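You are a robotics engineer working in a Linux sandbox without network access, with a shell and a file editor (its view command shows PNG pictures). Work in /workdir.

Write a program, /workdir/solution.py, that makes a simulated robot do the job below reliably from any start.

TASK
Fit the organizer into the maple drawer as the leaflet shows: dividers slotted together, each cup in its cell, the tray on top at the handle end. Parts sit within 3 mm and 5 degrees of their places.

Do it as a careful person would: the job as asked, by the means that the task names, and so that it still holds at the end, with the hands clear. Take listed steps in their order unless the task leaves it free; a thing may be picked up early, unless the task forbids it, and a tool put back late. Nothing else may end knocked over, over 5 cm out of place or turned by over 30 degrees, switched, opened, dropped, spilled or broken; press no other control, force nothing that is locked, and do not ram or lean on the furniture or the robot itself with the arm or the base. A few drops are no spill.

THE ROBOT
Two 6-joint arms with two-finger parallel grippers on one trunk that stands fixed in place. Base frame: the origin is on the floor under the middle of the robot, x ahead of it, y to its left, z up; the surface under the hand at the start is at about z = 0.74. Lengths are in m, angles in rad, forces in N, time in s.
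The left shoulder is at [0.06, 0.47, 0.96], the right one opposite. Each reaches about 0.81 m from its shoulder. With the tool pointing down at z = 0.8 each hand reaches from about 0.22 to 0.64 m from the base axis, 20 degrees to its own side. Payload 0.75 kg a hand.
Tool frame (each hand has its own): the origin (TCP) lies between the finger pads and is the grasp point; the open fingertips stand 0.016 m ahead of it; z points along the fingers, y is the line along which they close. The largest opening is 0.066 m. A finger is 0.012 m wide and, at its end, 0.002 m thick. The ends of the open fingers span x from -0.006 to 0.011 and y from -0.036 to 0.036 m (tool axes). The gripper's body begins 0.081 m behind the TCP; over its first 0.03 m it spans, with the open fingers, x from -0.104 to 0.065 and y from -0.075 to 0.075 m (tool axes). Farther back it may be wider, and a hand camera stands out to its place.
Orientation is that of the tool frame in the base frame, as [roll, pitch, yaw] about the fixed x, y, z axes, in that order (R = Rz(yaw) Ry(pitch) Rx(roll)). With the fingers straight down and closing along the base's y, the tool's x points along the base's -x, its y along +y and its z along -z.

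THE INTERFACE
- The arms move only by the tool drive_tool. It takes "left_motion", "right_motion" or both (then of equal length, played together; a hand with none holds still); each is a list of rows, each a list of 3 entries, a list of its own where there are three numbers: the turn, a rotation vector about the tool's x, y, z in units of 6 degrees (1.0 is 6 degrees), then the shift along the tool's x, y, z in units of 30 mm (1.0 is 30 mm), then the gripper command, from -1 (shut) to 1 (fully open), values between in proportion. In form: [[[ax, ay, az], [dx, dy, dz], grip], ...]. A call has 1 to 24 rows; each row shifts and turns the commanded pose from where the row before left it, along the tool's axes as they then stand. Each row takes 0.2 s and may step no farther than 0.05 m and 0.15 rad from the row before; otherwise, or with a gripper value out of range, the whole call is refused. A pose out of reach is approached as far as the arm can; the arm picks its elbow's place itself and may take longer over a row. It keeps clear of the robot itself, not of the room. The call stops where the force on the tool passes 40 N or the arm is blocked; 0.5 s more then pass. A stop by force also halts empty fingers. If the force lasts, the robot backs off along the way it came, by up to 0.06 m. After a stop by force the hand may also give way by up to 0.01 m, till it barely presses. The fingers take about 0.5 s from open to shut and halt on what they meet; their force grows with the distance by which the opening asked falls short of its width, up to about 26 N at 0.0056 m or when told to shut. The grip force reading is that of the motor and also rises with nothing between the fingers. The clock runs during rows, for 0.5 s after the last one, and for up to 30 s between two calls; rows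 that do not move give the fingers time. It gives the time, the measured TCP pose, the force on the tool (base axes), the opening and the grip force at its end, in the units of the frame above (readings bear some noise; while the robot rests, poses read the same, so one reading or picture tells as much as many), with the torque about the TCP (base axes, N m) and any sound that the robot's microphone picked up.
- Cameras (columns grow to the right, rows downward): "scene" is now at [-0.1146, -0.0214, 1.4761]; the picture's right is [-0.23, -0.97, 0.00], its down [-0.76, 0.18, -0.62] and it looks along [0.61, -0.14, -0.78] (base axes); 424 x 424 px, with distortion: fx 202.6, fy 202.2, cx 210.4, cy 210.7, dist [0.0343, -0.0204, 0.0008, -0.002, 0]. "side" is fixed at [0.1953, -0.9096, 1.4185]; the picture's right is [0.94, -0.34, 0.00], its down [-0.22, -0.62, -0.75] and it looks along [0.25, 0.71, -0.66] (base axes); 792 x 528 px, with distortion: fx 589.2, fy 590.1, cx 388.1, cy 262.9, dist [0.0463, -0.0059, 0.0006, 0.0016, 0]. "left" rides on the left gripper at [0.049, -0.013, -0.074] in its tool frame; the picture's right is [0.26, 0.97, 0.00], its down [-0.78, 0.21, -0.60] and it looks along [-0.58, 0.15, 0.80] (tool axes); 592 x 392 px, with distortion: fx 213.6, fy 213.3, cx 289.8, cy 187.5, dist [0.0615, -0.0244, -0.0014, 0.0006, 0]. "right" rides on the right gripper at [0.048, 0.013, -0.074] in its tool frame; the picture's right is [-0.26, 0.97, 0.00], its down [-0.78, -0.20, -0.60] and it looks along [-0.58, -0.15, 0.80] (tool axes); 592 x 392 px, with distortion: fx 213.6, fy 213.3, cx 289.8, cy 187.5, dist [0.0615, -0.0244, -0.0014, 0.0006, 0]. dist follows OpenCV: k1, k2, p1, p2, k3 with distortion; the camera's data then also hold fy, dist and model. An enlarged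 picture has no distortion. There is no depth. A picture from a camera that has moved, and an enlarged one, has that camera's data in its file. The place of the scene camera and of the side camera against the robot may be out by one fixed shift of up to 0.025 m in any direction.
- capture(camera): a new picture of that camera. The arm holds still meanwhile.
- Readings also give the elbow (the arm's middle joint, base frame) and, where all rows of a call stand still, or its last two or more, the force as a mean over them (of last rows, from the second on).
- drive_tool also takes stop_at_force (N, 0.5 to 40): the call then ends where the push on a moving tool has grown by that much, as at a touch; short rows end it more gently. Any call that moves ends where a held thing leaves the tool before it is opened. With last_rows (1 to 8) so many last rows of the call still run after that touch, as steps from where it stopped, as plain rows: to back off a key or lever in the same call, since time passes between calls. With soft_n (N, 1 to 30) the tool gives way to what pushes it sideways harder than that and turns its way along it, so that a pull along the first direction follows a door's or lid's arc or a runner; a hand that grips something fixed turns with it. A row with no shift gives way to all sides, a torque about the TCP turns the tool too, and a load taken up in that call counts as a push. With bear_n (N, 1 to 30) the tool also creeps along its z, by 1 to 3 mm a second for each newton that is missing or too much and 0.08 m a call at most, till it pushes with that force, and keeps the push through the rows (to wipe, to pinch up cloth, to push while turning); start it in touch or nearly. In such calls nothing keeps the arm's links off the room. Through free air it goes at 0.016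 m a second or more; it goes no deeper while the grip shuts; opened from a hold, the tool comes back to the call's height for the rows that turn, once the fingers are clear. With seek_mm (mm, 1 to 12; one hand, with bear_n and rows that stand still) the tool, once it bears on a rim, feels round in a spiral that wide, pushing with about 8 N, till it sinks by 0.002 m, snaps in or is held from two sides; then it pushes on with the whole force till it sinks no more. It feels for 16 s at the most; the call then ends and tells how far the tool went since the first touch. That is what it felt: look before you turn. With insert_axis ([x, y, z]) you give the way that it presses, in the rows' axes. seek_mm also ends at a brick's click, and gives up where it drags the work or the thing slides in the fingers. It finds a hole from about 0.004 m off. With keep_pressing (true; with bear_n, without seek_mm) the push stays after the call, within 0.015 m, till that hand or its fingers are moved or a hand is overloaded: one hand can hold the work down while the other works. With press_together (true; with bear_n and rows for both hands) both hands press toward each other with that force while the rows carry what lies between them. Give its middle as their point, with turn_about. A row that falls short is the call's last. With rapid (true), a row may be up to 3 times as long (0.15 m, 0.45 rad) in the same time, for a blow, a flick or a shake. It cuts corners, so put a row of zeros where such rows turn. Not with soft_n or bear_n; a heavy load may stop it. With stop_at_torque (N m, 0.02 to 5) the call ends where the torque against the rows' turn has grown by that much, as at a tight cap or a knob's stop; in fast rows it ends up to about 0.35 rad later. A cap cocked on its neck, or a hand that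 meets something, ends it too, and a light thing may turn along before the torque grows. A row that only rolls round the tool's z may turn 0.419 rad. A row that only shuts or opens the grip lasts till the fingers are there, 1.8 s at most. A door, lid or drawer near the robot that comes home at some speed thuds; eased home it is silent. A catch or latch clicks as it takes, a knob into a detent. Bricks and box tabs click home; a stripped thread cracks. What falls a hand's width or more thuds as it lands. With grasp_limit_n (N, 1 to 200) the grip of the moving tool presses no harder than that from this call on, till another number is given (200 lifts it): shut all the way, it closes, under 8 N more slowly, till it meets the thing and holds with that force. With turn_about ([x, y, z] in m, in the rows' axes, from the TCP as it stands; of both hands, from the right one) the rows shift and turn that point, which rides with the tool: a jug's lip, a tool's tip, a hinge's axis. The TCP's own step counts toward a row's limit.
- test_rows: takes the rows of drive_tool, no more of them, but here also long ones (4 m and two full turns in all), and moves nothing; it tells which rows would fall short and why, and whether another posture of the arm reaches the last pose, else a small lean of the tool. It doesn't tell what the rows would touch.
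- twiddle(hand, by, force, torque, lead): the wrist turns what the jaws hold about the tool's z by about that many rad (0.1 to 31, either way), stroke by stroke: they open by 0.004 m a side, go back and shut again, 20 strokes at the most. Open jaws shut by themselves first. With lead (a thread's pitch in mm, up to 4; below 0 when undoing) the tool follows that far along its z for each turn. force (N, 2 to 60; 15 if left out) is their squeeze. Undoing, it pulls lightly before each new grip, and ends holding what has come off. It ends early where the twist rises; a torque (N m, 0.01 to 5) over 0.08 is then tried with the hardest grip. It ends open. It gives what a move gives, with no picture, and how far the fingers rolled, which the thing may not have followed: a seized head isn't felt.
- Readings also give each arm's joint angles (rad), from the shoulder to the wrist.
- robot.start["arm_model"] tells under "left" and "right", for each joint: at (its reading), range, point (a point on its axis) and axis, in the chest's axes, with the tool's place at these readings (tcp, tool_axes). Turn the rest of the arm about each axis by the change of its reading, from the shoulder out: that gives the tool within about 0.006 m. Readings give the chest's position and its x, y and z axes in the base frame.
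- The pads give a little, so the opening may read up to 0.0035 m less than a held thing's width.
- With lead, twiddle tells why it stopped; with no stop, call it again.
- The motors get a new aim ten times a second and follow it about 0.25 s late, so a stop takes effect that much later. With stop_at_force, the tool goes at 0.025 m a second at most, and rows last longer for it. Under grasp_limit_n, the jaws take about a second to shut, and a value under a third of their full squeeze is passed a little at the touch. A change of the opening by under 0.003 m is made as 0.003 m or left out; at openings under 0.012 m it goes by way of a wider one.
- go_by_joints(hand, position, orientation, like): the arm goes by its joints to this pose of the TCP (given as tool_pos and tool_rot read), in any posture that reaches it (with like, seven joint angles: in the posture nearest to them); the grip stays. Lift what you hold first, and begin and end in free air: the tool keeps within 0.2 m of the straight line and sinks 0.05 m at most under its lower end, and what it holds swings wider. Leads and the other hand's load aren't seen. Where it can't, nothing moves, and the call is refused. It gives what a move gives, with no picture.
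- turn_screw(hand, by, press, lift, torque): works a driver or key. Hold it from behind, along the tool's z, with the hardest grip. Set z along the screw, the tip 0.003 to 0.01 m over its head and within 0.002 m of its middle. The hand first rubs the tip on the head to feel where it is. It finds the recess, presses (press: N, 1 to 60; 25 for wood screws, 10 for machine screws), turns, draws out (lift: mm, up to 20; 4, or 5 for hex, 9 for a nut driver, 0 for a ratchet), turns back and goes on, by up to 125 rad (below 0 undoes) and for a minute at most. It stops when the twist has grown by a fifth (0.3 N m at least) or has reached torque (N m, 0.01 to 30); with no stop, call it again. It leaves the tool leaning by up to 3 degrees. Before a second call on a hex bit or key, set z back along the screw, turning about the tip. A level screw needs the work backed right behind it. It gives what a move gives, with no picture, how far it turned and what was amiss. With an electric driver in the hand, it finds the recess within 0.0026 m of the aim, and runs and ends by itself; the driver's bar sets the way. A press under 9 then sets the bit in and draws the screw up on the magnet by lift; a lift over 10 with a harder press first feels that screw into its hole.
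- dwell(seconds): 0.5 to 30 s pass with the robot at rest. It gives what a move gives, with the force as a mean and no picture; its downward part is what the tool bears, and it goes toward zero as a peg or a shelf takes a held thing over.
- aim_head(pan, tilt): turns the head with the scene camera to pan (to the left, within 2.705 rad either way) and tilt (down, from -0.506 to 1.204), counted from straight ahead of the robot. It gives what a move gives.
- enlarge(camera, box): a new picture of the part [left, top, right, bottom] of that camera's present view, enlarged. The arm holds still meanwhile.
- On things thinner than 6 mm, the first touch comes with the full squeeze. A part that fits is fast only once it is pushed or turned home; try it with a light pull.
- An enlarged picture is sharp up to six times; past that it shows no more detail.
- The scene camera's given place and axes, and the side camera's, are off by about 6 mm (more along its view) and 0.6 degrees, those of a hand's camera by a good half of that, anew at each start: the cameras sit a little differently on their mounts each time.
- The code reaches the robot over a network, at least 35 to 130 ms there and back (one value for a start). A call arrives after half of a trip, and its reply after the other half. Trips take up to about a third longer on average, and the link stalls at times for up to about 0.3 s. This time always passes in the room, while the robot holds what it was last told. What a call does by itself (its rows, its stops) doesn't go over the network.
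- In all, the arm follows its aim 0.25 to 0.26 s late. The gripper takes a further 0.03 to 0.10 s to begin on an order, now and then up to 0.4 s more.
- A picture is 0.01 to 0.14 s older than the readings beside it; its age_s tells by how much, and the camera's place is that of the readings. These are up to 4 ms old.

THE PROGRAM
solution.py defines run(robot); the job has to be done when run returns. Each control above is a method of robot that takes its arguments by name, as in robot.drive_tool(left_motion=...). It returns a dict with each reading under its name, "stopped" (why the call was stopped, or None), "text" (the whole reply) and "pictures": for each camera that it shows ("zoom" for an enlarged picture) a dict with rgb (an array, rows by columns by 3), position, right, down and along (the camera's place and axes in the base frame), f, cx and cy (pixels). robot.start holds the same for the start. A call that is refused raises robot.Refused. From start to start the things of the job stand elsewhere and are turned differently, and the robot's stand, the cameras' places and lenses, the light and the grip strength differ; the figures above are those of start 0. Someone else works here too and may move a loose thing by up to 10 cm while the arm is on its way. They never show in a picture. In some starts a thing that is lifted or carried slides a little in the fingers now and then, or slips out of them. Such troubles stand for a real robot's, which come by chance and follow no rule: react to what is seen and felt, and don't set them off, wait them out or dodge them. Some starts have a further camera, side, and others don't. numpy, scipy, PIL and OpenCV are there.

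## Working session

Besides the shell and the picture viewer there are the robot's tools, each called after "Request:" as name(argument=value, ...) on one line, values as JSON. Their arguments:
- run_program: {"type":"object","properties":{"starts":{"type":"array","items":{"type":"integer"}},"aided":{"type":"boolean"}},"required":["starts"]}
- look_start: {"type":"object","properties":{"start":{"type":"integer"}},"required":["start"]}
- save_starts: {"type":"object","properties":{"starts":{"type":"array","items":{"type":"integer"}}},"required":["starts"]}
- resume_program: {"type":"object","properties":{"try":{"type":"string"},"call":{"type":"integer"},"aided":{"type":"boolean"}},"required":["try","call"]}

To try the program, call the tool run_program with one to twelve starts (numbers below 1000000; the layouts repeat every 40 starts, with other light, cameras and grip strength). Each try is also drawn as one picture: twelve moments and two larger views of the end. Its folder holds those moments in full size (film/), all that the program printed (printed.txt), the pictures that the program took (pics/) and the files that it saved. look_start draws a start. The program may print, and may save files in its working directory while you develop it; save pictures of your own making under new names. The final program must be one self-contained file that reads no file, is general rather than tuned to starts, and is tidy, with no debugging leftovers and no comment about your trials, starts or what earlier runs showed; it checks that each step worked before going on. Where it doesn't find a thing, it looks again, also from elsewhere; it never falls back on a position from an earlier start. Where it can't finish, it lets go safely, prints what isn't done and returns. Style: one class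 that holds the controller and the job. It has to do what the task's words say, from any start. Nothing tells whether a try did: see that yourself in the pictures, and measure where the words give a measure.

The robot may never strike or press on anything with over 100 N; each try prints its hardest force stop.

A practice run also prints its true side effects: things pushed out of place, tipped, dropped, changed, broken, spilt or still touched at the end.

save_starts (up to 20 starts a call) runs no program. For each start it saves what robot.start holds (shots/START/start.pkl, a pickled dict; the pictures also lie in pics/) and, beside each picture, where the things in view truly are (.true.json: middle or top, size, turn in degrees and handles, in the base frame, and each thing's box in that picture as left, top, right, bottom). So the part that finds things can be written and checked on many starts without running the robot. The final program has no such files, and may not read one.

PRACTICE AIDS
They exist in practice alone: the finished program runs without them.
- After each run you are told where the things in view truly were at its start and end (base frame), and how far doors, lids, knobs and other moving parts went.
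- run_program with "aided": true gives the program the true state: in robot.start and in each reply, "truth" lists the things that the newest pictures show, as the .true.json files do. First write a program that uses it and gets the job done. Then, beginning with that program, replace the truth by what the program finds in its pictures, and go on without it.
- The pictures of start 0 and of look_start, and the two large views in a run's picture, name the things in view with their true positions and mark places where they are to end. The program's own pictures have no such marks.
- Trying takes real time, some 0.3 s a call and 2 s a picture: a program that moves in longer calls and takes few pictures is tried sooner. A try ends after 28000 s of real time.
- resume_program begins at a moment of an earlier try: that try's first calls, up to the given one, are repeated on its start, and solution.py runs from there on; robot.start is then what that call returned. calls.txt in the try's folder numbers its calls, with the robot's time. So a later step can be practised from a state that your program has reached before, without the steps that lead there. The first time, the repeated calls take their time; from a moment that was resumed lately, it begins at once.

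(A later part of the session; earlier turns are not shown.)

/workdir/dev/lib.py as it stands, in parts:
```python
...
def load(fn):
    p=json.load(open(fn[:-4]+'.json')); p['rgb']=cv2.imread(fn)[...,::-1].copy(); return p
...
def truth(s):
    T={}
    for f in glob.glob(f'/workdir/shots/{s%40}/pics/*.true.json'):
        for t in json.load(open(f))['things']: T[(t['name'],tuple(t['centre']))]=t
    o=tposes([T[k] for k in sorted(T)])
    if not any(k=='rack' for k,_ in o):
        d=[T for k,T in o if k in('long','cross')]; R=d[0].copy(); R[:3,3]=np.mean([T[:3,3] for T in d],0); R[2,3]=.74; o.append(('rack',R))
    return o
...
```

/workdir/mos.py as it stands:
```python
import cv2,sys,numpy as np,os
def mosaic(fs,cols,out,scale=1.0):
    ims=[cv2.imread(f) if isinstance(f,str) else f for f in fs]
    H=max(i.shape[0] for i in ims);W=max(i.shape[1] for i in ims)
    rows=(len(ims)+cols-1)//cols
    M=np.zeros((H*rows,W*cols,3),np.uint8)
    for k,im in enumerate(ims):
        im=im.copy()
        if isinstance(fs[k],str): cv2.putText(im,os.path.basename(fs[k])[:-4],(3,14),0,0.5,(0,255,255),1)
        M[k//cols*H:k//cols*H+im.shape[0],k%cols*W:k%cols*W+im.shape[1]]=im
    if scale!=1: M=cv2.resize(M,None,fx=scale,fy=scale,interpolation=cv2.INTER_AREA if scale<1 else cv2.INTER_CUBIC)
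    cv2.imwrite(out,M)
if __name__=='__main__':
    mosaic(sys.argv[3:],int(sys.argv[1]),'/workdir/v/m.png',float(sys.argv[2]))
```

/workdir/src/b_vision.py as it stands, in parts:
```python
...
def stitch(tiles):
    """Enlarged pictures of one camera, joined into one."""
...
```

```bash
cd /workdir && cat src/c_arm.py && cat dev/lib.py
```

```text
# ---------------------------------------------------------------- arms

JOINTS = [0, 1, 3, 4, 5, 6]
FINGERTIP = np.array([5, 0, 16]) * MM
FULL_OPENING = 0.066


def links(chain, angles):
    """How each of the six links has moved from where it is with all joints at zero."""
    turns = rot((angles[..., None] * chain.axes).reshape(-1, 3)).reshape(*angles.shape, 3, 3)
    poses = np.zeros((*angles.shape, 4, 4))
    poses[..., :3, :3], poses[..., 3, 3] = turns, 1
    poses[..., :3, 3] = chain.points - (turns @ chain.points[..., None])[..., 0]
    for k in range(1, 6):
        poses[..., k, :, :] = poses[..., k - 1, :, :] @ poses[..., k, :, :]
    return poses


def forward(chain, angles):
    return links(chain, angles)[..., 5, :, :] @ chain.tool


def screws(chain, angles):
    """The joints' axes as twists about the base frame's origin, in columns."""
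    poses = links(chain, angles)
    axes = (poses[:, :3, :3] @ chain.axes[..., None])[..., 0]
    return np.c_[np.cross(apply(poses, chain.points[:, None])[:, 0], axes), axes].T


def make_chain(model, chest):
    axes, points, angles, limits = (np.array(model[key])[JOINTS] for key in ("axis", "point", "at", "range"))
    chain = Record(axes=axes / np.linalg.norm(axes, axis=1, keepdims=True), points=points + chest)
    back = links(chain, -angles)
    return Record(axes=(back[:, :3, :3] @ chain.axes[..., None])[..., 0], limits=limits,
                  points=apply(back, chain.points[:, None])[:, 0],
                  tool=back[5] @ frame(model["tcp"] + chest, rot(rotvec(np.transpose(model["tool_axes"])))))


def inverse(chain, poses):
    """The joint angles, elbow up, for tool poses; the elbow is straight where they are out of reach."""
    shoulder, elbow, wrist = chain.points[[1, 2, 4]]
    motion = (poses @ inv(chain.tool)).reshape(-1, 4, 4)
    x, y, z = (apply(motion, wrist[None])[:, 0] - shoulder).T
    upper, lower = elbow - shoulder, wrist - elbow
    a, b = np.linalg.norm(upper), np.linalg.norm(lower)
    bend = np.arccos(np.clip((x * x + y * y + z * z - a * a - b * b) / (2 * a * b), -1, 1))
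    rise = np.arctan2(np.hypot(x, y), z) - np.arctan2(b * np.sin(bend), a + b * np.cos(bend))
    angles = np.zeros((len(motion), 6))
    angles[:, 0] = np.arctan2(y, x) * np.sign(chain.axes[0, 2])
    angles[:, 1] = rise - np.arctan2(upper[0], upper[2])
    angles[:, 2] = rise + bend - np.arctan2(lower[0], lower[2]) - angles[:, 1]
    basis = np.c_[chain.axes[3], chain.axes[4], np.cross(chain.axes[3], chain.axes[4])]
    rest = basis.T @ np.swapaxes(links(chain, angles)[:, 2, :3, :3], 1, 2) @ motion[:, :3, :3] @ basis
    angles[:, 3] = np.arctan2(rest[:, 1, 0], -rest[:, 2, 0])
    angles[:, 4] = np.arccos(np.clip(rest[:, 0, 0], -1, 1))
    angles[:, 5] = np.arctan2(rest[:, 0, 1], rest[:, 0, 2]) * np.sign(chain.axes[5] @ chain.axes[3])
    return angles.reshape(*poses.shape[:-2], 6)


def strain(chain, angles):
    """How awkward a posture is; infinite near the ends of the joints' travel or of the reach."""
    low, high = chain.limits.T + [[0.08], [-0.08]]
    low[2], low[3], high[3], low[4] = 0.5, -2.0, 2.0, 0.25
    cost = (np.maximum(1.0 - angles[..., 2], 0) / 0.35) ** 2 + 0.3 * angles[..., 3] ** 2 + 4 * np.maximum(np.abs(angles[..., 5]) - 2.6, 0) ** 2
    return np.where(((angles > low) & (angles < high)).all(-1), cost, np.inf)


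def wedge(near, far, gap=6):
    """Points on the hull of two rectangles (x span, y span, z), given in mm."""
    ends = np.array([[[x, y, z] for x in xs for y in ys] for xs, ys, z in (near, far)], float).reshape(2, 2, 2, 3)
    counts = [int(np.linalg.norm(np.diff(ends, axis=k), axis=-1).max() / gap) + 2 for k in range(3)]
    grid = np.array(list(product(*(np.linspace(0, 1, count) for count in counts))))
    weights = np.stack([1 - grid, grid], 2)[(grid % 1 == 0).any(1)]
    return np.einsum("na,nb,nc,abci->ni", weights[:, 0], weights[:, 1], weights[:, 2], ends) * MM


FINGER = [wedge(((0, 10), (0, 2), 16), ((-23, 24), (6, 26), -42), 5), wedge(((-26, 27), (6, 27), -42), ((-28, 29), (8, 28), -78), 10)]
PALM = [wedge(((-21, 21), (-77, 77), -78), ((-21, 21), (-77, 77), -104), 12),
        wedge(((-39, 33), (-30, 30), -87), ((-39, 25), (-30, 30), -220), 15),
        wedge(((-104, -96), (-22, 22), -95), ((-114, -39), (-22, 22), -122), 12),
        wedge(((-114, -39), (-22, 22), -122), ((-85, -39), (-22, 22), -142), 15)]
LENS = wedge(((50, 60), (3, 23), -69), ((36, 68), (3, 23), -90), 10)


def gripper(hand, opening):
    """The gripper's convex pieces as points in the tool's frame; the two fingers' ends come first."""
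    fingers = [(piece + [0, opening / 2, 0]) * [1, side, 1] for piece in FINGER for side in (-1, 1)]
    return fingers + PALM + [LENS * [1, 1 if hand == "right" else -1, 1]]


def gripper_points(hand, opening):
    """The gripper's points and the room that each is to be given."""
    points = np.vstack(gripper(hand, opening))
    return points, np.interp(points[:, 2], [-0.08, 0.0], [7 * MM, 2 * MM])


def distance(points, bodies, far=0.03):
    """Each point's distance from the nearest body, negative inside, and `far` at the most."""
    result = np.full(points.shape[:-1], far)
    for shape, pose in bodies:
        local = apply(inv(pose), points)
        near = ((local > shape.low.min(0) - far) & (local < shape.high.max(0) + far)).all(-1)
        local, best = local[near], result[near]
        for low, high in zip(shape.low, shape.high):
            out = np.maximum(low - local, local - high)
            best = np.minimum(best, np.linalg.norm(np.maximum(out, 0), axis=1) + np.minimum(out.max(1), 0))
        result[near] = best
    return result


def block(x, y, z):
    return Record(low=np.array([[x[0], y[0], z[0]]]), high=np.array([[x[1], y[1], z[1]]])), np.eye(4)


# ---------------------------------------------------------------- grasps and places

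def make_grasps(kind):
    """Every way to hold a part: the tool's pose in the part's frame, the width held and the opening to come with."""
    x, y, z = np.eye(3)
    leans = np.arange(-50, 51, 5)
    spots = []  # fingertips' place, closing axis, the side that the hand comes from, width, opening
    if kind in ("long", "cross"):
        half = SHAPES[kind].high[:, 0].max() / MM
        for a in np.arange(-140, 141, 10):
            if abs(a) < half - 10 and all(abs(a - slot) > 9 for slot in (CROSS_SLOTS if kind == "long" else LONG_SLOTS)):
                spots.append(((a, 0, 17), y, z, 6, 26))
                if a % 20 == 0:
                    spots += [((a, -1.5 * s, 20), z, s * y, 40, 60) for s in (-1, 1)]
    elif kind == "tray":
        for a in np.arange(-80, 81, 20):
            spots += [((0, a, 6), x, z, 56, 66), ((0, a, 16), x, -z, 56, 66)]
            spots += [((26 * s, a, 9), x, z, 4, 22) for s in (-1, 1)]
            spots += [((14 * s, a, 11), z, s * x, 22, 44) for s in (-1, 1)]
    else:
        for across, other in ((x, y), (y, x)):
            spots += [(44 * z, across, z, 55, 66), (16 * z, across, -z, 53, 66)]
            spots += [(44 * z + 26 * s * across, across, z, 3, 22) for s in (-1, 1)]
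            spots += [(25 * z + 8 * s * other, across, s * other, 54, 66) for s in (-1, 1)]
    poses, sizes = [], []
    for (tip, closing, side, width, opening), lean, flip in product(spots, leans, (-1, 1)):
        axes = np.c_[np.cross(flip * closing, -side), flip * closing, -side] @ rot(y * lean * DEG)
        poses.append(frame(np.array(tip) * MM, axes) @ frame(-FINGERTIP))
        sizes.append((width * MM, opening * MM))
    return Record(pose=np.array(poses), width=np.array(sizes)[:, 0], opening=np.array(sizes)[:, 1])


# Each part's kind and its place in the drawer, in the leaflet's order.
PLAN = {
    "first long divider": ("long", flat(0, -0.035, 0.006)),
    "second long divider": ("long", flat(0, 0.035, 0.006)),
    "first cross divider": ("cross", flat(0.085, 0, 0.006, 90 * DEG)),
    "second cross divider": ("cross", flat(0.020, 0, 0.006, 90 * DEG)),
    "white cup": ("white", flat(0.0525, 0.069, 0.006)),
    "blue cup": ("blue", flat(0.0525, -0.069, 0.006)),
    "tray": ("tray", flat(-0.100, 0, 0.046))}
SYMMETRY = {"drawer": 1, "rack": 1, "long": 1, "cross": 2, "white": 4, "blue": 4, "tray": 2}


def alike(kind, pose):
    """The poses in which a part looks as it does in this one."""
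    return [pose @ flat(0, 0, 0, 2 * np.pi * k / SYMMETRY[kind]) for k in range(SYMMETRY[kind])]
import sys,json,glob,pickle,time,os
sys.path.insert(0,'/workdir')
from mos import mosaic
for _f in sorted(glob.glob('/workdir/src/[a-y]_*.py')): exec(compile(open(_f).read(),_f,'exec'))
np.set_printoptions(suppress=True,linewidth=200,precision=3)
def load(fn):
    p=json.load(open(fn[:-4]+'.json')); p['rgb']=cv2.imread(fn)[...,::-1].copy(); return p
KIND={'maple drawer case':'drawer','long divider':'long','cross divider':'cross','blue organizer cup':'blue','white organizer cup':'white','sliding top tray':'tray','divider board':'rack'}
def tposes(things):
    out=[]
    for t in things:
        k=KIND.get(t['name'])
        if not k: continue
        y=np.radians(t['yaw']+(90 if k=='rack' else 0)); T=flat(*t['centre'][:2],t['centre'][2]-t['size'][2]/2,y)
        if k=='drawer': T=T@frame([.0275,0,0])
        out.append((k,T))
    return out
def truth(s):
    T={}
    for f in glob.glob(f'/workdir/shots/{s%40}/pics/*.true.json'):
        for t in json.load(open(f))['things']: T[(t['name'],tuple(t['centre']))]=t
    o=tposes([T[k] for k in sorted(T)])
    if not any(k=='rack' for k,_ in o):
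        d=[T for k,T in o if k in('long','cross')]; R=d[0].copy(); R[:3,3]=np.mean([T[:3,3] for T in d],0); R[2,3]=.74; o.append(('rack',R))
    return o
def camprior(C,poses,sp,sr,own):
    G=np.vstack([adjoint(frame(-T[:3,3]))@adjoint(C) for T in poses])
    return G@np.diag([sp**2]*3+[sr**2]*3)@G.T+np.diag(np.tile(np.square(own),len(poses)))
def draw(v,r,scale=2):
    im=cv2.resize(v.rgb[...,::-1],None,fx=scale,fy=scale,interpolation=cv2.INTER_CUBIC)
    m=cv2.resize(v.free.astype(np.uint8),None,fx=scale,fy=scale,interpolation=cv2.INTER_NEAREST)
    cs,_=cv2.findContours(m,cv2.RETR_LIST,cv2.CHAIN_APPROX_SIMPLE); cv2.drawContours(im,cs,-1,(255,128,0),1)
    if r is not None:
      for u,n,g in zip(r.edges.pixel,r.edges.normal,r.good):
        t=n[::-1]*[1,-1]; a=(u+.5-2*t)*scale-.5;b=(u+.5+2*t)*scale-.5
        cv2.line(im,tuple((a*16).astype(int).tolist()),tuple((b*16).astype(int).tolist()),(0,255,0) if g else (0,0,255),1,cv2.LINE_AA,4)
    return im
```

```bash
cd /workdir && cat base.py && cat e5.py && cat mk.sh && cat mos.py && ls runs runs/010_start0 runs/010_start0/pics && cat runs/010_start0/calls.txt | head -30; cat dev/t12.py
```

```text
import numpy as np, json, pickle
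from scipy.spatial.transform import Rotation as Rot
np.set_printoptions(suppress=True,linewidth=200)
def down(yaw=0.0):
    return Rot.from_euler('z',yaw).as_matrix()@np.diag([-1.,1,-1])
def TT(p,R):
    T=np.eye(4);T[:3,:3]=R;T[:3,3]=p;return T
class Kin:
    def __init__(s,m,chest):
        k=[0,1,3,4,5,6]
        s.at=np.array(m['at'])[k]; s.pt=np.array(m['point'])[k]+chest; s.ax=np.array(m['axis'])[k]; s.ax/=np.linalg.norm(s.ax,axis=1)[:,None]
        s.T0=TT(np.array(m['tcp'])+chest,Rot.from_matrix(np.array(m['tool_axes']).T).as_matrix())
    def fk(s,q,jac=False):
        T=np.eye(4);P=[];A=[]
        for i in range(6):
            P.append(T[:3,:3]@s.pt[i]+T[:3,3]);A.append(T[:3,:3]@s.ax[i])
            R=Rot.from_rotvec(s.ax[i]*(q[i]-s.at[i])).as_matrix()
            T=T@TT(s.pt[i]-R@s.pt[i],R)
        T=T@s.T0
        if not jac: return T
        P=np.array(P);A=np.array(A)
        return T,np.vstack([np.cross(A,T[:3,3]-P).T,A.T])
    def ik(s,T,q):
        q=np.array(q,float)
        for i in range(30):
            Tq,J=s.fk(q,True)
            e=np.r_[T[:3,3]-Tq[:3,3],Rot.from_matrix(T[:3,:3]@Tq[:3,:3].T).as_rotvec()]
            if np.abs(e).max()<1e-6: break
            d=np.linalg.solve(J.T@J+1e-6*np.eye(6),J.T@e); q+=d*min(1,0.4/np.abs(d).max())
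        return q
class B:
    def __init__(s,robot):
        s.r=robot; s.last=robot.start; s.grip={'left':1.,'right':1.}; s.log=[]
        s.cmd={h:TT(*s.pose(h)) for h in s.grip}
        s.kin={h:Kin(robot.start['arm_model'][h],np.array(robot.start['chest position'])) for h in s.grip}
    def q(s,h): return np.array(s.last[h+'_joint angles'])[[0,1,3,4,5,6]]
    def pose(s,h):
        return np.array(s.last[h+'_tool_pos']),Rot.from_euler('xyz',s.last[h+'_tool_rot']).as_matrix()
    def rows(s,h,p,R,n=None,step=0.03,turn=0.14):
        p0=s.cmd[h][:3,3];R0=s.cmd[h][:3,:3]
        rv=Rot.from_matrix(R0.T@R).as_rotvec()
        if n is None: n=int(max(1,np.ceil(np.linalg.norm(p-p0)/step),np.ceil(np.linalg.norm(rv)/turn)))
        out=[];Rc=R0
        for i in range(n):
            out.append([list(rv/n/np.radians(6)),list(Rc.T@((p-p0)/n)/0.03),s.grip[h]])
            Rc=Rc@Rot.from_rotvec(rv/n).as_matrix()
        s.cmd[h]=TT(p,R)
        return out
    def drive(s,h,rows,tag='',**k):
        for i in range(0,len(rows),24):
            s.last=s.r.drive_tool(**{h+'_motion':rows[i:i+24]},**k)
            if s.last['stopped']: print('stopped',s.last['stopped']); break
        s.log.append(dict(kind='move',tag=tag,h=h,cmd=s.cmd[h].copy(),r={k:v for k,v in s.last.items() if k not in('pictures',)}))
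        return s.last
    def go(s,h,p,R,n=None,step=0.03,quiet=False,tag='',**k):
        p=np.array(p,float)
        s.drive(h,s.rows(h,p,R,n,step),tag,**k)
        p1,R1=s.pose(h)
        if not quiet: print('go',h,np.round(p,4),'err mm',np.round((p1-p)*1000,1),'deg',np.round(np.degrees(Rot.from_matrix(R1@R.T).as_rotvec()),2),'F',s.last[h+'_contact_force'],'t',s.last['time_s'])
    def jaw(s,h,w,**k):
        s.grip[h]=float(np.clip(w/0.033-1,-1,1)); s.drive(h,[[[0,0,0],[0,0,0],s.grip[h]]]*2,**k); print('jaw',s.last[h+'_grip_width'],s.last[h+'_gripper_force'])
    def rec(s,r,c,tag):
        p=r['pictures'][c]
        s.log.append(dict(kind='pic',tag=tag,pic=p,truth=r.get('truth'),r={k:v for k,v in s.last.items() if k not in('pictures',)})); return p
    def cap(s,c,tag=''):
        return s.rec(s.r.capture(camera=c),c,tag or c)
    def zoom(s,c,box,tag=''):
        return s.rec(s.r.enlarge(camera=c,box=[int(b) for b in box]),'zoom',tag or c+'zoom')
    def zoomat(s,c,pic,P,w,h=None,tag=''):
        h=h or w; u=proj(pic,P)
        x0=int(np.clip(u[0]-w/2,0,pic['rgb'].shape[1]-w)); y0=int(np.clip(u[1]-h/2,0,pic['rgb'].shape[0]-h))
        return s.zoom(c,[x0,y0,x0+w,y0+h],tag)
    def save(s):
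        pickle.dump(dict(log=s.log,start={k:v for k,v in s.r.start.items() if k!='pictures'}),open('log.pkl','wb'))
def proj(pic,P):
    d=np.array(P)-pic['position']
    z=d@pic['along']
    return np.array([pic['cx']+pic['f']*(d@pic['right'])/z,pic['cy']+pic['f']*(d@pic['down'])/z])
def job(b,robot):
    T={}
    for t in robot.start['truth']: T.setdefault(t['name'],[]).append(t)
    def gq(h,q,n=None,tag=''):
        k=b.kin[h]
        q0=k.ik(b.cmd[h],b.q(h)); n=n or int(max(1,np.ceil(np.abs(q-q0).max()/0.07)))
        rows=[]
        for i in range(1,n+1):
            Tq=k.fk(q0+(q-q0)*i/n); rows+=b.rows(h,Tq[:3,3],Tq[:3,:3],step=0.045)
        b.drive(h,rows,tag)
    for h in ('left','right'):
        gq(h,np.array([-0.5,0.0,1.6,0,1.55,0.0]))
    b.last=robot.aim_head(pan=-0.12,tilt=0.85)
    sc=b.cap('scene')
    b.zoomat('scene',sc,[0.52,-0.08,0.76],290,tag='wide')
    for y in (0.3,-0.08,-0.45): b.zoomat('scene',sc,[0.5,y,0.76],128,tag='tile')
    d=T['maple drawer case'][0]
    if d['yaw']!=90: return
    h='right'; k=b.kin[h]
    q0=k.ik(TT([0.48,-0.12,0.92],down(0.8)),[.7,.5,1.2,0,1.4,0]); gq(h,q0)
    def show(tag):
        p,R=b.pose(h); qc=k.ik(b.cmd[h],q0)
        print(tag,b.last['time_s'],np.round((p-b.cmd[h][:3,3])*1000,1),np.round((k.ik(TT(p,R),q0)-qc)*1000,1),np.round((k.ik(TT(p,R),q0)-q0)*1000,1))
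    show('arr')
    Z=[[0,0,0],[0,0,0],1]
    for i in range(4): b.last=robot.dwell(seconds=1); show('dwell')
    for i in range(8): b.drive(h,[Z]); show('zero1')
    for i in range(4): b.drive(h,[Z]*10); show('zero10')
    for i in range(8):
        b.go(h,b.cmd[h][:3,3]+[0,0,0.0001*(-1)**i],b.cmd[h][:3,:3],quiet=True); show('tiny')
    for i in range(14):
        b.go(h,b.cmd[h][:3,3]+[0,0,-0.002],b.cmd[h][:3,:3],quiet=True); show('down2')
    for i in range(5):
        b.go(h,b.cmd[h][:3,3]+[0,0,-0.006],b.cmd[h][:3,:3],n=6,quiet=True); show('down6x1')
    for i in range(12):
        b.go(h,b.cmd[h][:3,3]+[0,0.001,0],b.cmd[h][:3,:3],quiet=True); show('y1')
    for i in range(4): b.drive(h,[Z]*3,soft_n=10); show('soft')
def run(robot):
    b=B(robot)
    try: job(b,robot)
    finally: b.save()
#!/bin/bash
cat base.py $1 > solution.py
import cv2,sys,numpy as np,os
def mosaic(fs,cols,out,scale=1.0):
    ims=[cv2.imread(f) if isinstance(f,str) else f for f in fs]
    H=max(i.shape[0] for i in ims);W=max(i.shape[1] for i in ims)
    rows=(len(ims)+cols-1)//cols
    M=np.zeros((H*rows,W*cols,3),np.uint8)
    for k,im in enumerate(ims):
        im=im.copy()
        if isinstance(fs[k],str): cv2.putText(im,os.path.basename(fs[k])[:-4],(3,14),0,0.5,(0,255,255),1)
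        M[k//cols*H:k//cols*H+im.shape[0],k%cols*W:k%cols*W+im.shape[1]]=im
    if scale!=1: M=cv2.resize(M,None,fx=scale,fy=scale,interpolation=cv2.INTER_AREA if scale<1 else cv2.INTER_CUBIC)
    cv2.imwrite(out,M)
if __name__=='__main__':
    mosaic(sys.argv[3:],int(sys.argv[1]),'/workdir/v/m.png',float(sys.argv[2]))
runs:
003_start14
004_start0
005_start0
006_start10
006_start11
007_start10
008_start0
008_start16
010_start0
010_start13
010_start14
010_start19
010_start2
010_start28
010_start37
010_start4

runs/010_start0:
calls.txt
film
film.png
log.pkl
pics
printed.txt
solution.py

runs/010_start0/pics:
000_left.json
000_left.png
000_right.json
000_right.png
000_scene.json
000_scene.png
000_side.json
000_side.png
005_scene.json
005_scene.png
006_zoom.json
006_zoom.png
007_zoom.json
007_zoom.png
008_zoom.json
008_zoom.png
009_zoom.json
009_zoom.png
1 4.8 s drive_tool
2 7.9 s drive_tool
3 9.0 s aim_head
4 9.1 s capture
5 9.1 s enlarge
6 9.2 s enlarge
7 9.3 s enlarge
8 9.3 s enlarge
9 13.5 s drive_tool
10 15.1 s dwell
11 16.6 s dwell
12 18.2 s dwell
13 19.8 s dwell
14 20.5 s drive_tool
15 21.3 s drive_tool
16 22.0 s drive_tool
17 22.8 s drive_tool
18 23.6 s drive_tool
19 24.3 s drive_tool
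20 25.1 s drive_tool
21 25.9 s drive_tool
22 28.4 s drive_tool
23 31.0 s drive_tool
24 33.5 s drive_tool
25 36.1 s drive_tool
26 36.9 s drive_tool
27 37.7 s drive_tool
28 38.4 s drive_tool
29 39.5 s drive_tool
30 40.2 s drive_tool
from lib import *
st=pickle.load(open('/workdir/shots/0/start.pkl','rb'))
ch={h:make_chain(st['arm_model'][h],np.array(st['chest position'])) for h in HANDS}
rng=np.random.default_rng(0)
for h in HANDS:
    c=ch[h]; print(h,np.round(c.axes,3).tolist(),np.round(c.points,4).tolist())
    q=np.array([.3,.4,1.2,0,1.3,0])+rng.uniform(-1,1,(200,6))*[1,.4,.6,1,.7,3]
    T=forward(c,q); q2=inverse(c,T); print(np.abs(q2-q).max(0),np.abs(forward(c,q2)-T).max())
    print(forward(c,np.array(st[h+'_joint angles'])[JOINTS])[:3,3],st[h+'_tool_pos'])
print([len(p) for p in gripper('left',.02)], {k:len(make_grasps(k).pose) for k in('long','cross','white','tray')})
# in-hand pose in run 007
L=pickle.load(open('/workdir/runs/007_start10/log.pkl','rb'))
for l in L['log']:
    r=l['r']; print(l['kind'],l['tag'],r['left_tool_pos'],r['left_tool_rot'],r['left_grip_width'],[ (t['centre'],t['yaw'],t['tilt']) for t in (l.get('truth') or []) if t['name']=='long divider' and t['centre'][2]>.77]) if l['kind']=='pic' else None
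```

View /workdir/start0/pics/000_scene.png

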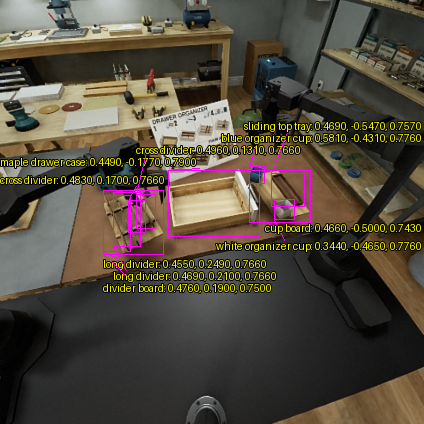

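View /workdir/start0/pics/000_side.png

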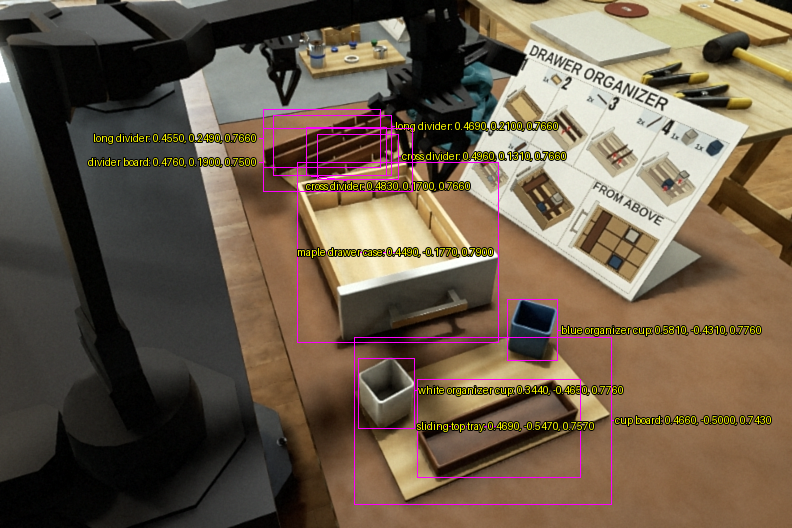

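```bash
cd /workdir/dev && cat > t13.py <<'E'
from lib import *
ims=[]
for s in (0,2,4,13,14,19,28,37):
    d=f'/workdir/runs/010_start{s}/pics/'
    p=stitch([load(d+f'00{k}_zoom.png') for k in (7,8,9)])
    ims.append(p['rgb'][...,::-1]); print(p['rgb'].shape,p['f'])
mosaic(ims,2,'/workdir/v/m.png',0.85)
for s in range(40):
    print(s,' '.join(f"{k[:2]}({T[0,3]:.2f},{T[1,3]:.2f},{np.degrees(np.arctan2(T[1,0],T[0,0])):.0f})" for k,T in truth(s) if k not in('long','cross')))
E
python t13.py
```

```text
(473, 948, 3) 672.1666666666667
(470, 935, 3) 654.1
(470, 912, 3) 629.1
(466, 912, 3) 626.9
(470, 909, 3) 624.0000000000001
(473, 958, 3) 685.9333333333334
(470, 915, 3) 631.8666666666667
(473, 981, 3) 712.1
0 bl(0.58,-0.43,-43) ra(0.48,0.19,19) dr(0.45,-0.15,90) tr(0.47,-0.55,-86) wh(0.34,-0.47,14)
1 bl(0.58,-0.42,55) ra(0.44,0.16,-1) dr(0.41,-0.19,-89) tr(0.56,-0.55,-85) wh(0.45,-0.41,108)
2 bl(0.70,-0.34,-168) ra(0.53,0.28,-4) dr(0.55,-0.05,-92) tr(0.61,-0.43,-98) wh(0.52,-0.29,-39)
3 bl(0.60,-0.39,-29) ra(0.53,0.23,9) dr(0.53,-0.14,-95) tr(0.50,-0.55,92) wh(0.44,-0.42,-41)
4 bl(0.53,-0.30,99) ra(0.42,0.30,4) dr(0.43,-0.05,-90) tr(0.48,-0.44,140) wh(0.32,-0.35,20)
5 bl(0.58,-0.35,97) ra(0.43,0.34,6) dr(0.47,0.01,90) tr(0.52,-0.43,-104) wh(0.41,-0.28,124)
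6 bl(0.62,-0.42,171) ra(0.49,0.27,-6) dr(0.49,-0.09,-88) tr(0.52,-0.48,-19) wh(0.43,-0.34,146)
7 bl(0.64,-0.36,169) ra(0.55,0.28,-9) dr(0.52,-0.04,107) tr(0.49,-0.49,-99) wh(0.46,-0.34,64)
8 bl(0.57,-0.27,102) ra(0.50,0.30,-2) dr(0.48,-0.05,-87) tr(0.46,-0.44,-111) wh(0.38,-0.31,110)
9 bl(0.55,-0.53,67) ra(0.47,0.16,2) dr(0.46,-0.20,-78) tr(0.45,-0.58,-101) wh(0.43,-0.48,-37)
10 bl(0.57,-0.27,169) ra(0.42,0.32,1) dr(0.45,-0.05,-91) tr(0.46,-0.42,-69) wh(0.39,-0.32,-122)
11 bl(0.67,-0.39,-87) ra(0.52,0.23,-4) dr(0.60,-0.12,-94) tr(0.62,-0.48,90) wh(0.40,-0.34,-95)
12 bl(0.53,-0.35,-43) dr(0.51,-0.09,-86) tr(0.50,-0.47,-93) wh(0.40,-0.39,-43) ra(0.53,0.27,2)
13 bl(0.50,-0.39,-113) ra(0.46,0.23,-5) dr(0.56,-0.16,-89) tr(0.48,-0.54,92) wh(0.36,-0.35,104)
14 bl(0.53,-0.26,95) ra(0.48,0.30,-2) dr(0.52,0.04,1) tr(0.50,-0.42,-107) wh(0.41,-0.29,116)
15 bl(0.63,-0.43,-50) ra(0.58,0.20,-9) dr(0.54,-0.09,86) tr(0.55,-0.54,-89) wh(0.41,-0.45,-68)
16 bl(0.64,-0.36,103) ra(0.54,0.21,2) dr(0.49,-0.14,-91) tr(0.55,-0.53,-99) wh(0.43,-0.40,120)
17 bl(0.69,-0.31,176) ra(0.55,0.28,-8) dr(0.56,-0.10,-90) tr(0.52,-0.48,-103) wh(0.47,-0.33,-94)
18 bl(0.55,-0.35,77) ra(0.47,0.29,-13) dr(0.46,-0.04,84) tr(0.48,-0.49,-78) wh(0.38,-0.33,136)
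19 bl(0.62,-0.35,-75) dr(0.56,-0.15,-90) tr(0.47,-0.52,-178) wh(0.38,-0.41,-89) ra(0.58,0.23,1)
20 bl(0.62,-0.42,-96) ra(0.49,0.23,-8) dr(0.53,-0.15,-81) tr(0.52,-0.54,-118) wh(0.42,-0.41,-35)
21 bl(0.75,-0.35,-105) dr(0.57,-0.09,-93) tr(0.58,-0.47,-101) wh(0.51,-0.33,-102) ra(0.57,0.29,-3)
22 bl(0.59,-0.34,-86) ra(0.51,0.26,7) dr(0.55,-0.10,-87) tr(0.58,-0.48,-132) wh(0.44,-0.43,13)
23 bl(0.53,-0.27,51) ra(0.45,0.34,-24) dr(0.46,-0.04,-90) tr(0.48,-0.42,-73) wh(0.35,-0.29,-113)
24 bl(0.57,-0.25,-25) ra(0.51,0.35,1) dr(0.49,0.01,-82) tr(0.45,-0.39,80) wh(0.41,-0.29,84)
25 bl(0.53,-0.45,151) ra(0.43,0.13,-6) dr(0.41,-0.22,-90) tr(0.43,-0.55,-94) wh(0.30,-0.45,-112)
26 bl(0.63,-0.39,-101) ra(0.51,0.24,23) dr(0.49,-0.14,-93) tr(0.56,-0.54,70) wh(0.40,-0.42,-50)
27 bl(0.57,-0.45,20) ra(0.53,0.23,3) dr(0.52,-0.15,-84) tr(0.49,-0.53,-86) wh(0.35,-0.43,-29)
28 bl(0.57,-0.48,-179) ra(0.45,0.15,-14) dr(0.45,-0.20,-90) tr(0.54,-0.56,-96) wh(0.43,-0.43,149)
29 bl(0.58,-0.44,-36) ra(0.46,0.19,10) dr(0.43,-0.19,-104) tr(0.50,-0.60,-95) wh(0.36,-0.45,-177)
30 bl(0.58,-0.33,-120) ra(0.45,0.29,9) dr(0.47,-0.09,-95) tr(0.43,-0.49,-101) wh(0.40,-0.35,148)
31 bl(0.66,-0.34,-173) dr(0.47,-0.04,177) tr(0.51,-0.40,-104) wh(0.45,-0.28,3) ra(0.48,0.33,19)
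32 bl(0.70,-0.36,174) dr(0.54,-0.10,-92) tr(0.59,-0.48,-98) wh(0.47,-0.35,-127) ra(0.55,0.29,6)
33 bl(0.69,-0.41,-99) ra(0.57,0.28,9) dr(0.58,-0.09,-82) tr(0.52,-0.48,-105) wh(0.53,-0.36,100)
34 bl(0.59,-0.26,-131) ra(0.52,0.37,11) dr(0.47,-0.04,-179) tr(0.53,-0.39,-133) wh(0.44,-0.23,176)
35 bl(0.56,-0.38,9) ra(0.45,0.28,-15) dr(0.41,-0.10,-98) tr(0.51,-0.48,-117) wh(0.43,-0.32,176)
36 bl(0.56,-0.25,-114) ra(0.54,0.32,1) dr(0.52,-0.03,-83) tr(0.53,-0.44,65) wh(0.42,-0.27,-144)
37 bl(0.57,-0.35,-98) ra(0.51,0.26,2) dr(0.42,-0.15,-177) tr(0.51,-0.48,-117) wh(0.36,-0.42,78)
38 bl(0.64,-0.33,59) ra(0.58,0.28,1) dr(0.58,-0.08,-94) tr(0.62,-0.47,-88) wh(0.53,-0.35,99)
39 bl(0.59,-0.37,8) ra(0.45,0.29,24) dr(0.48,-0.09,-89) tr(0.47,-0.45,-93) wh(0.40,-0.31,3)
```

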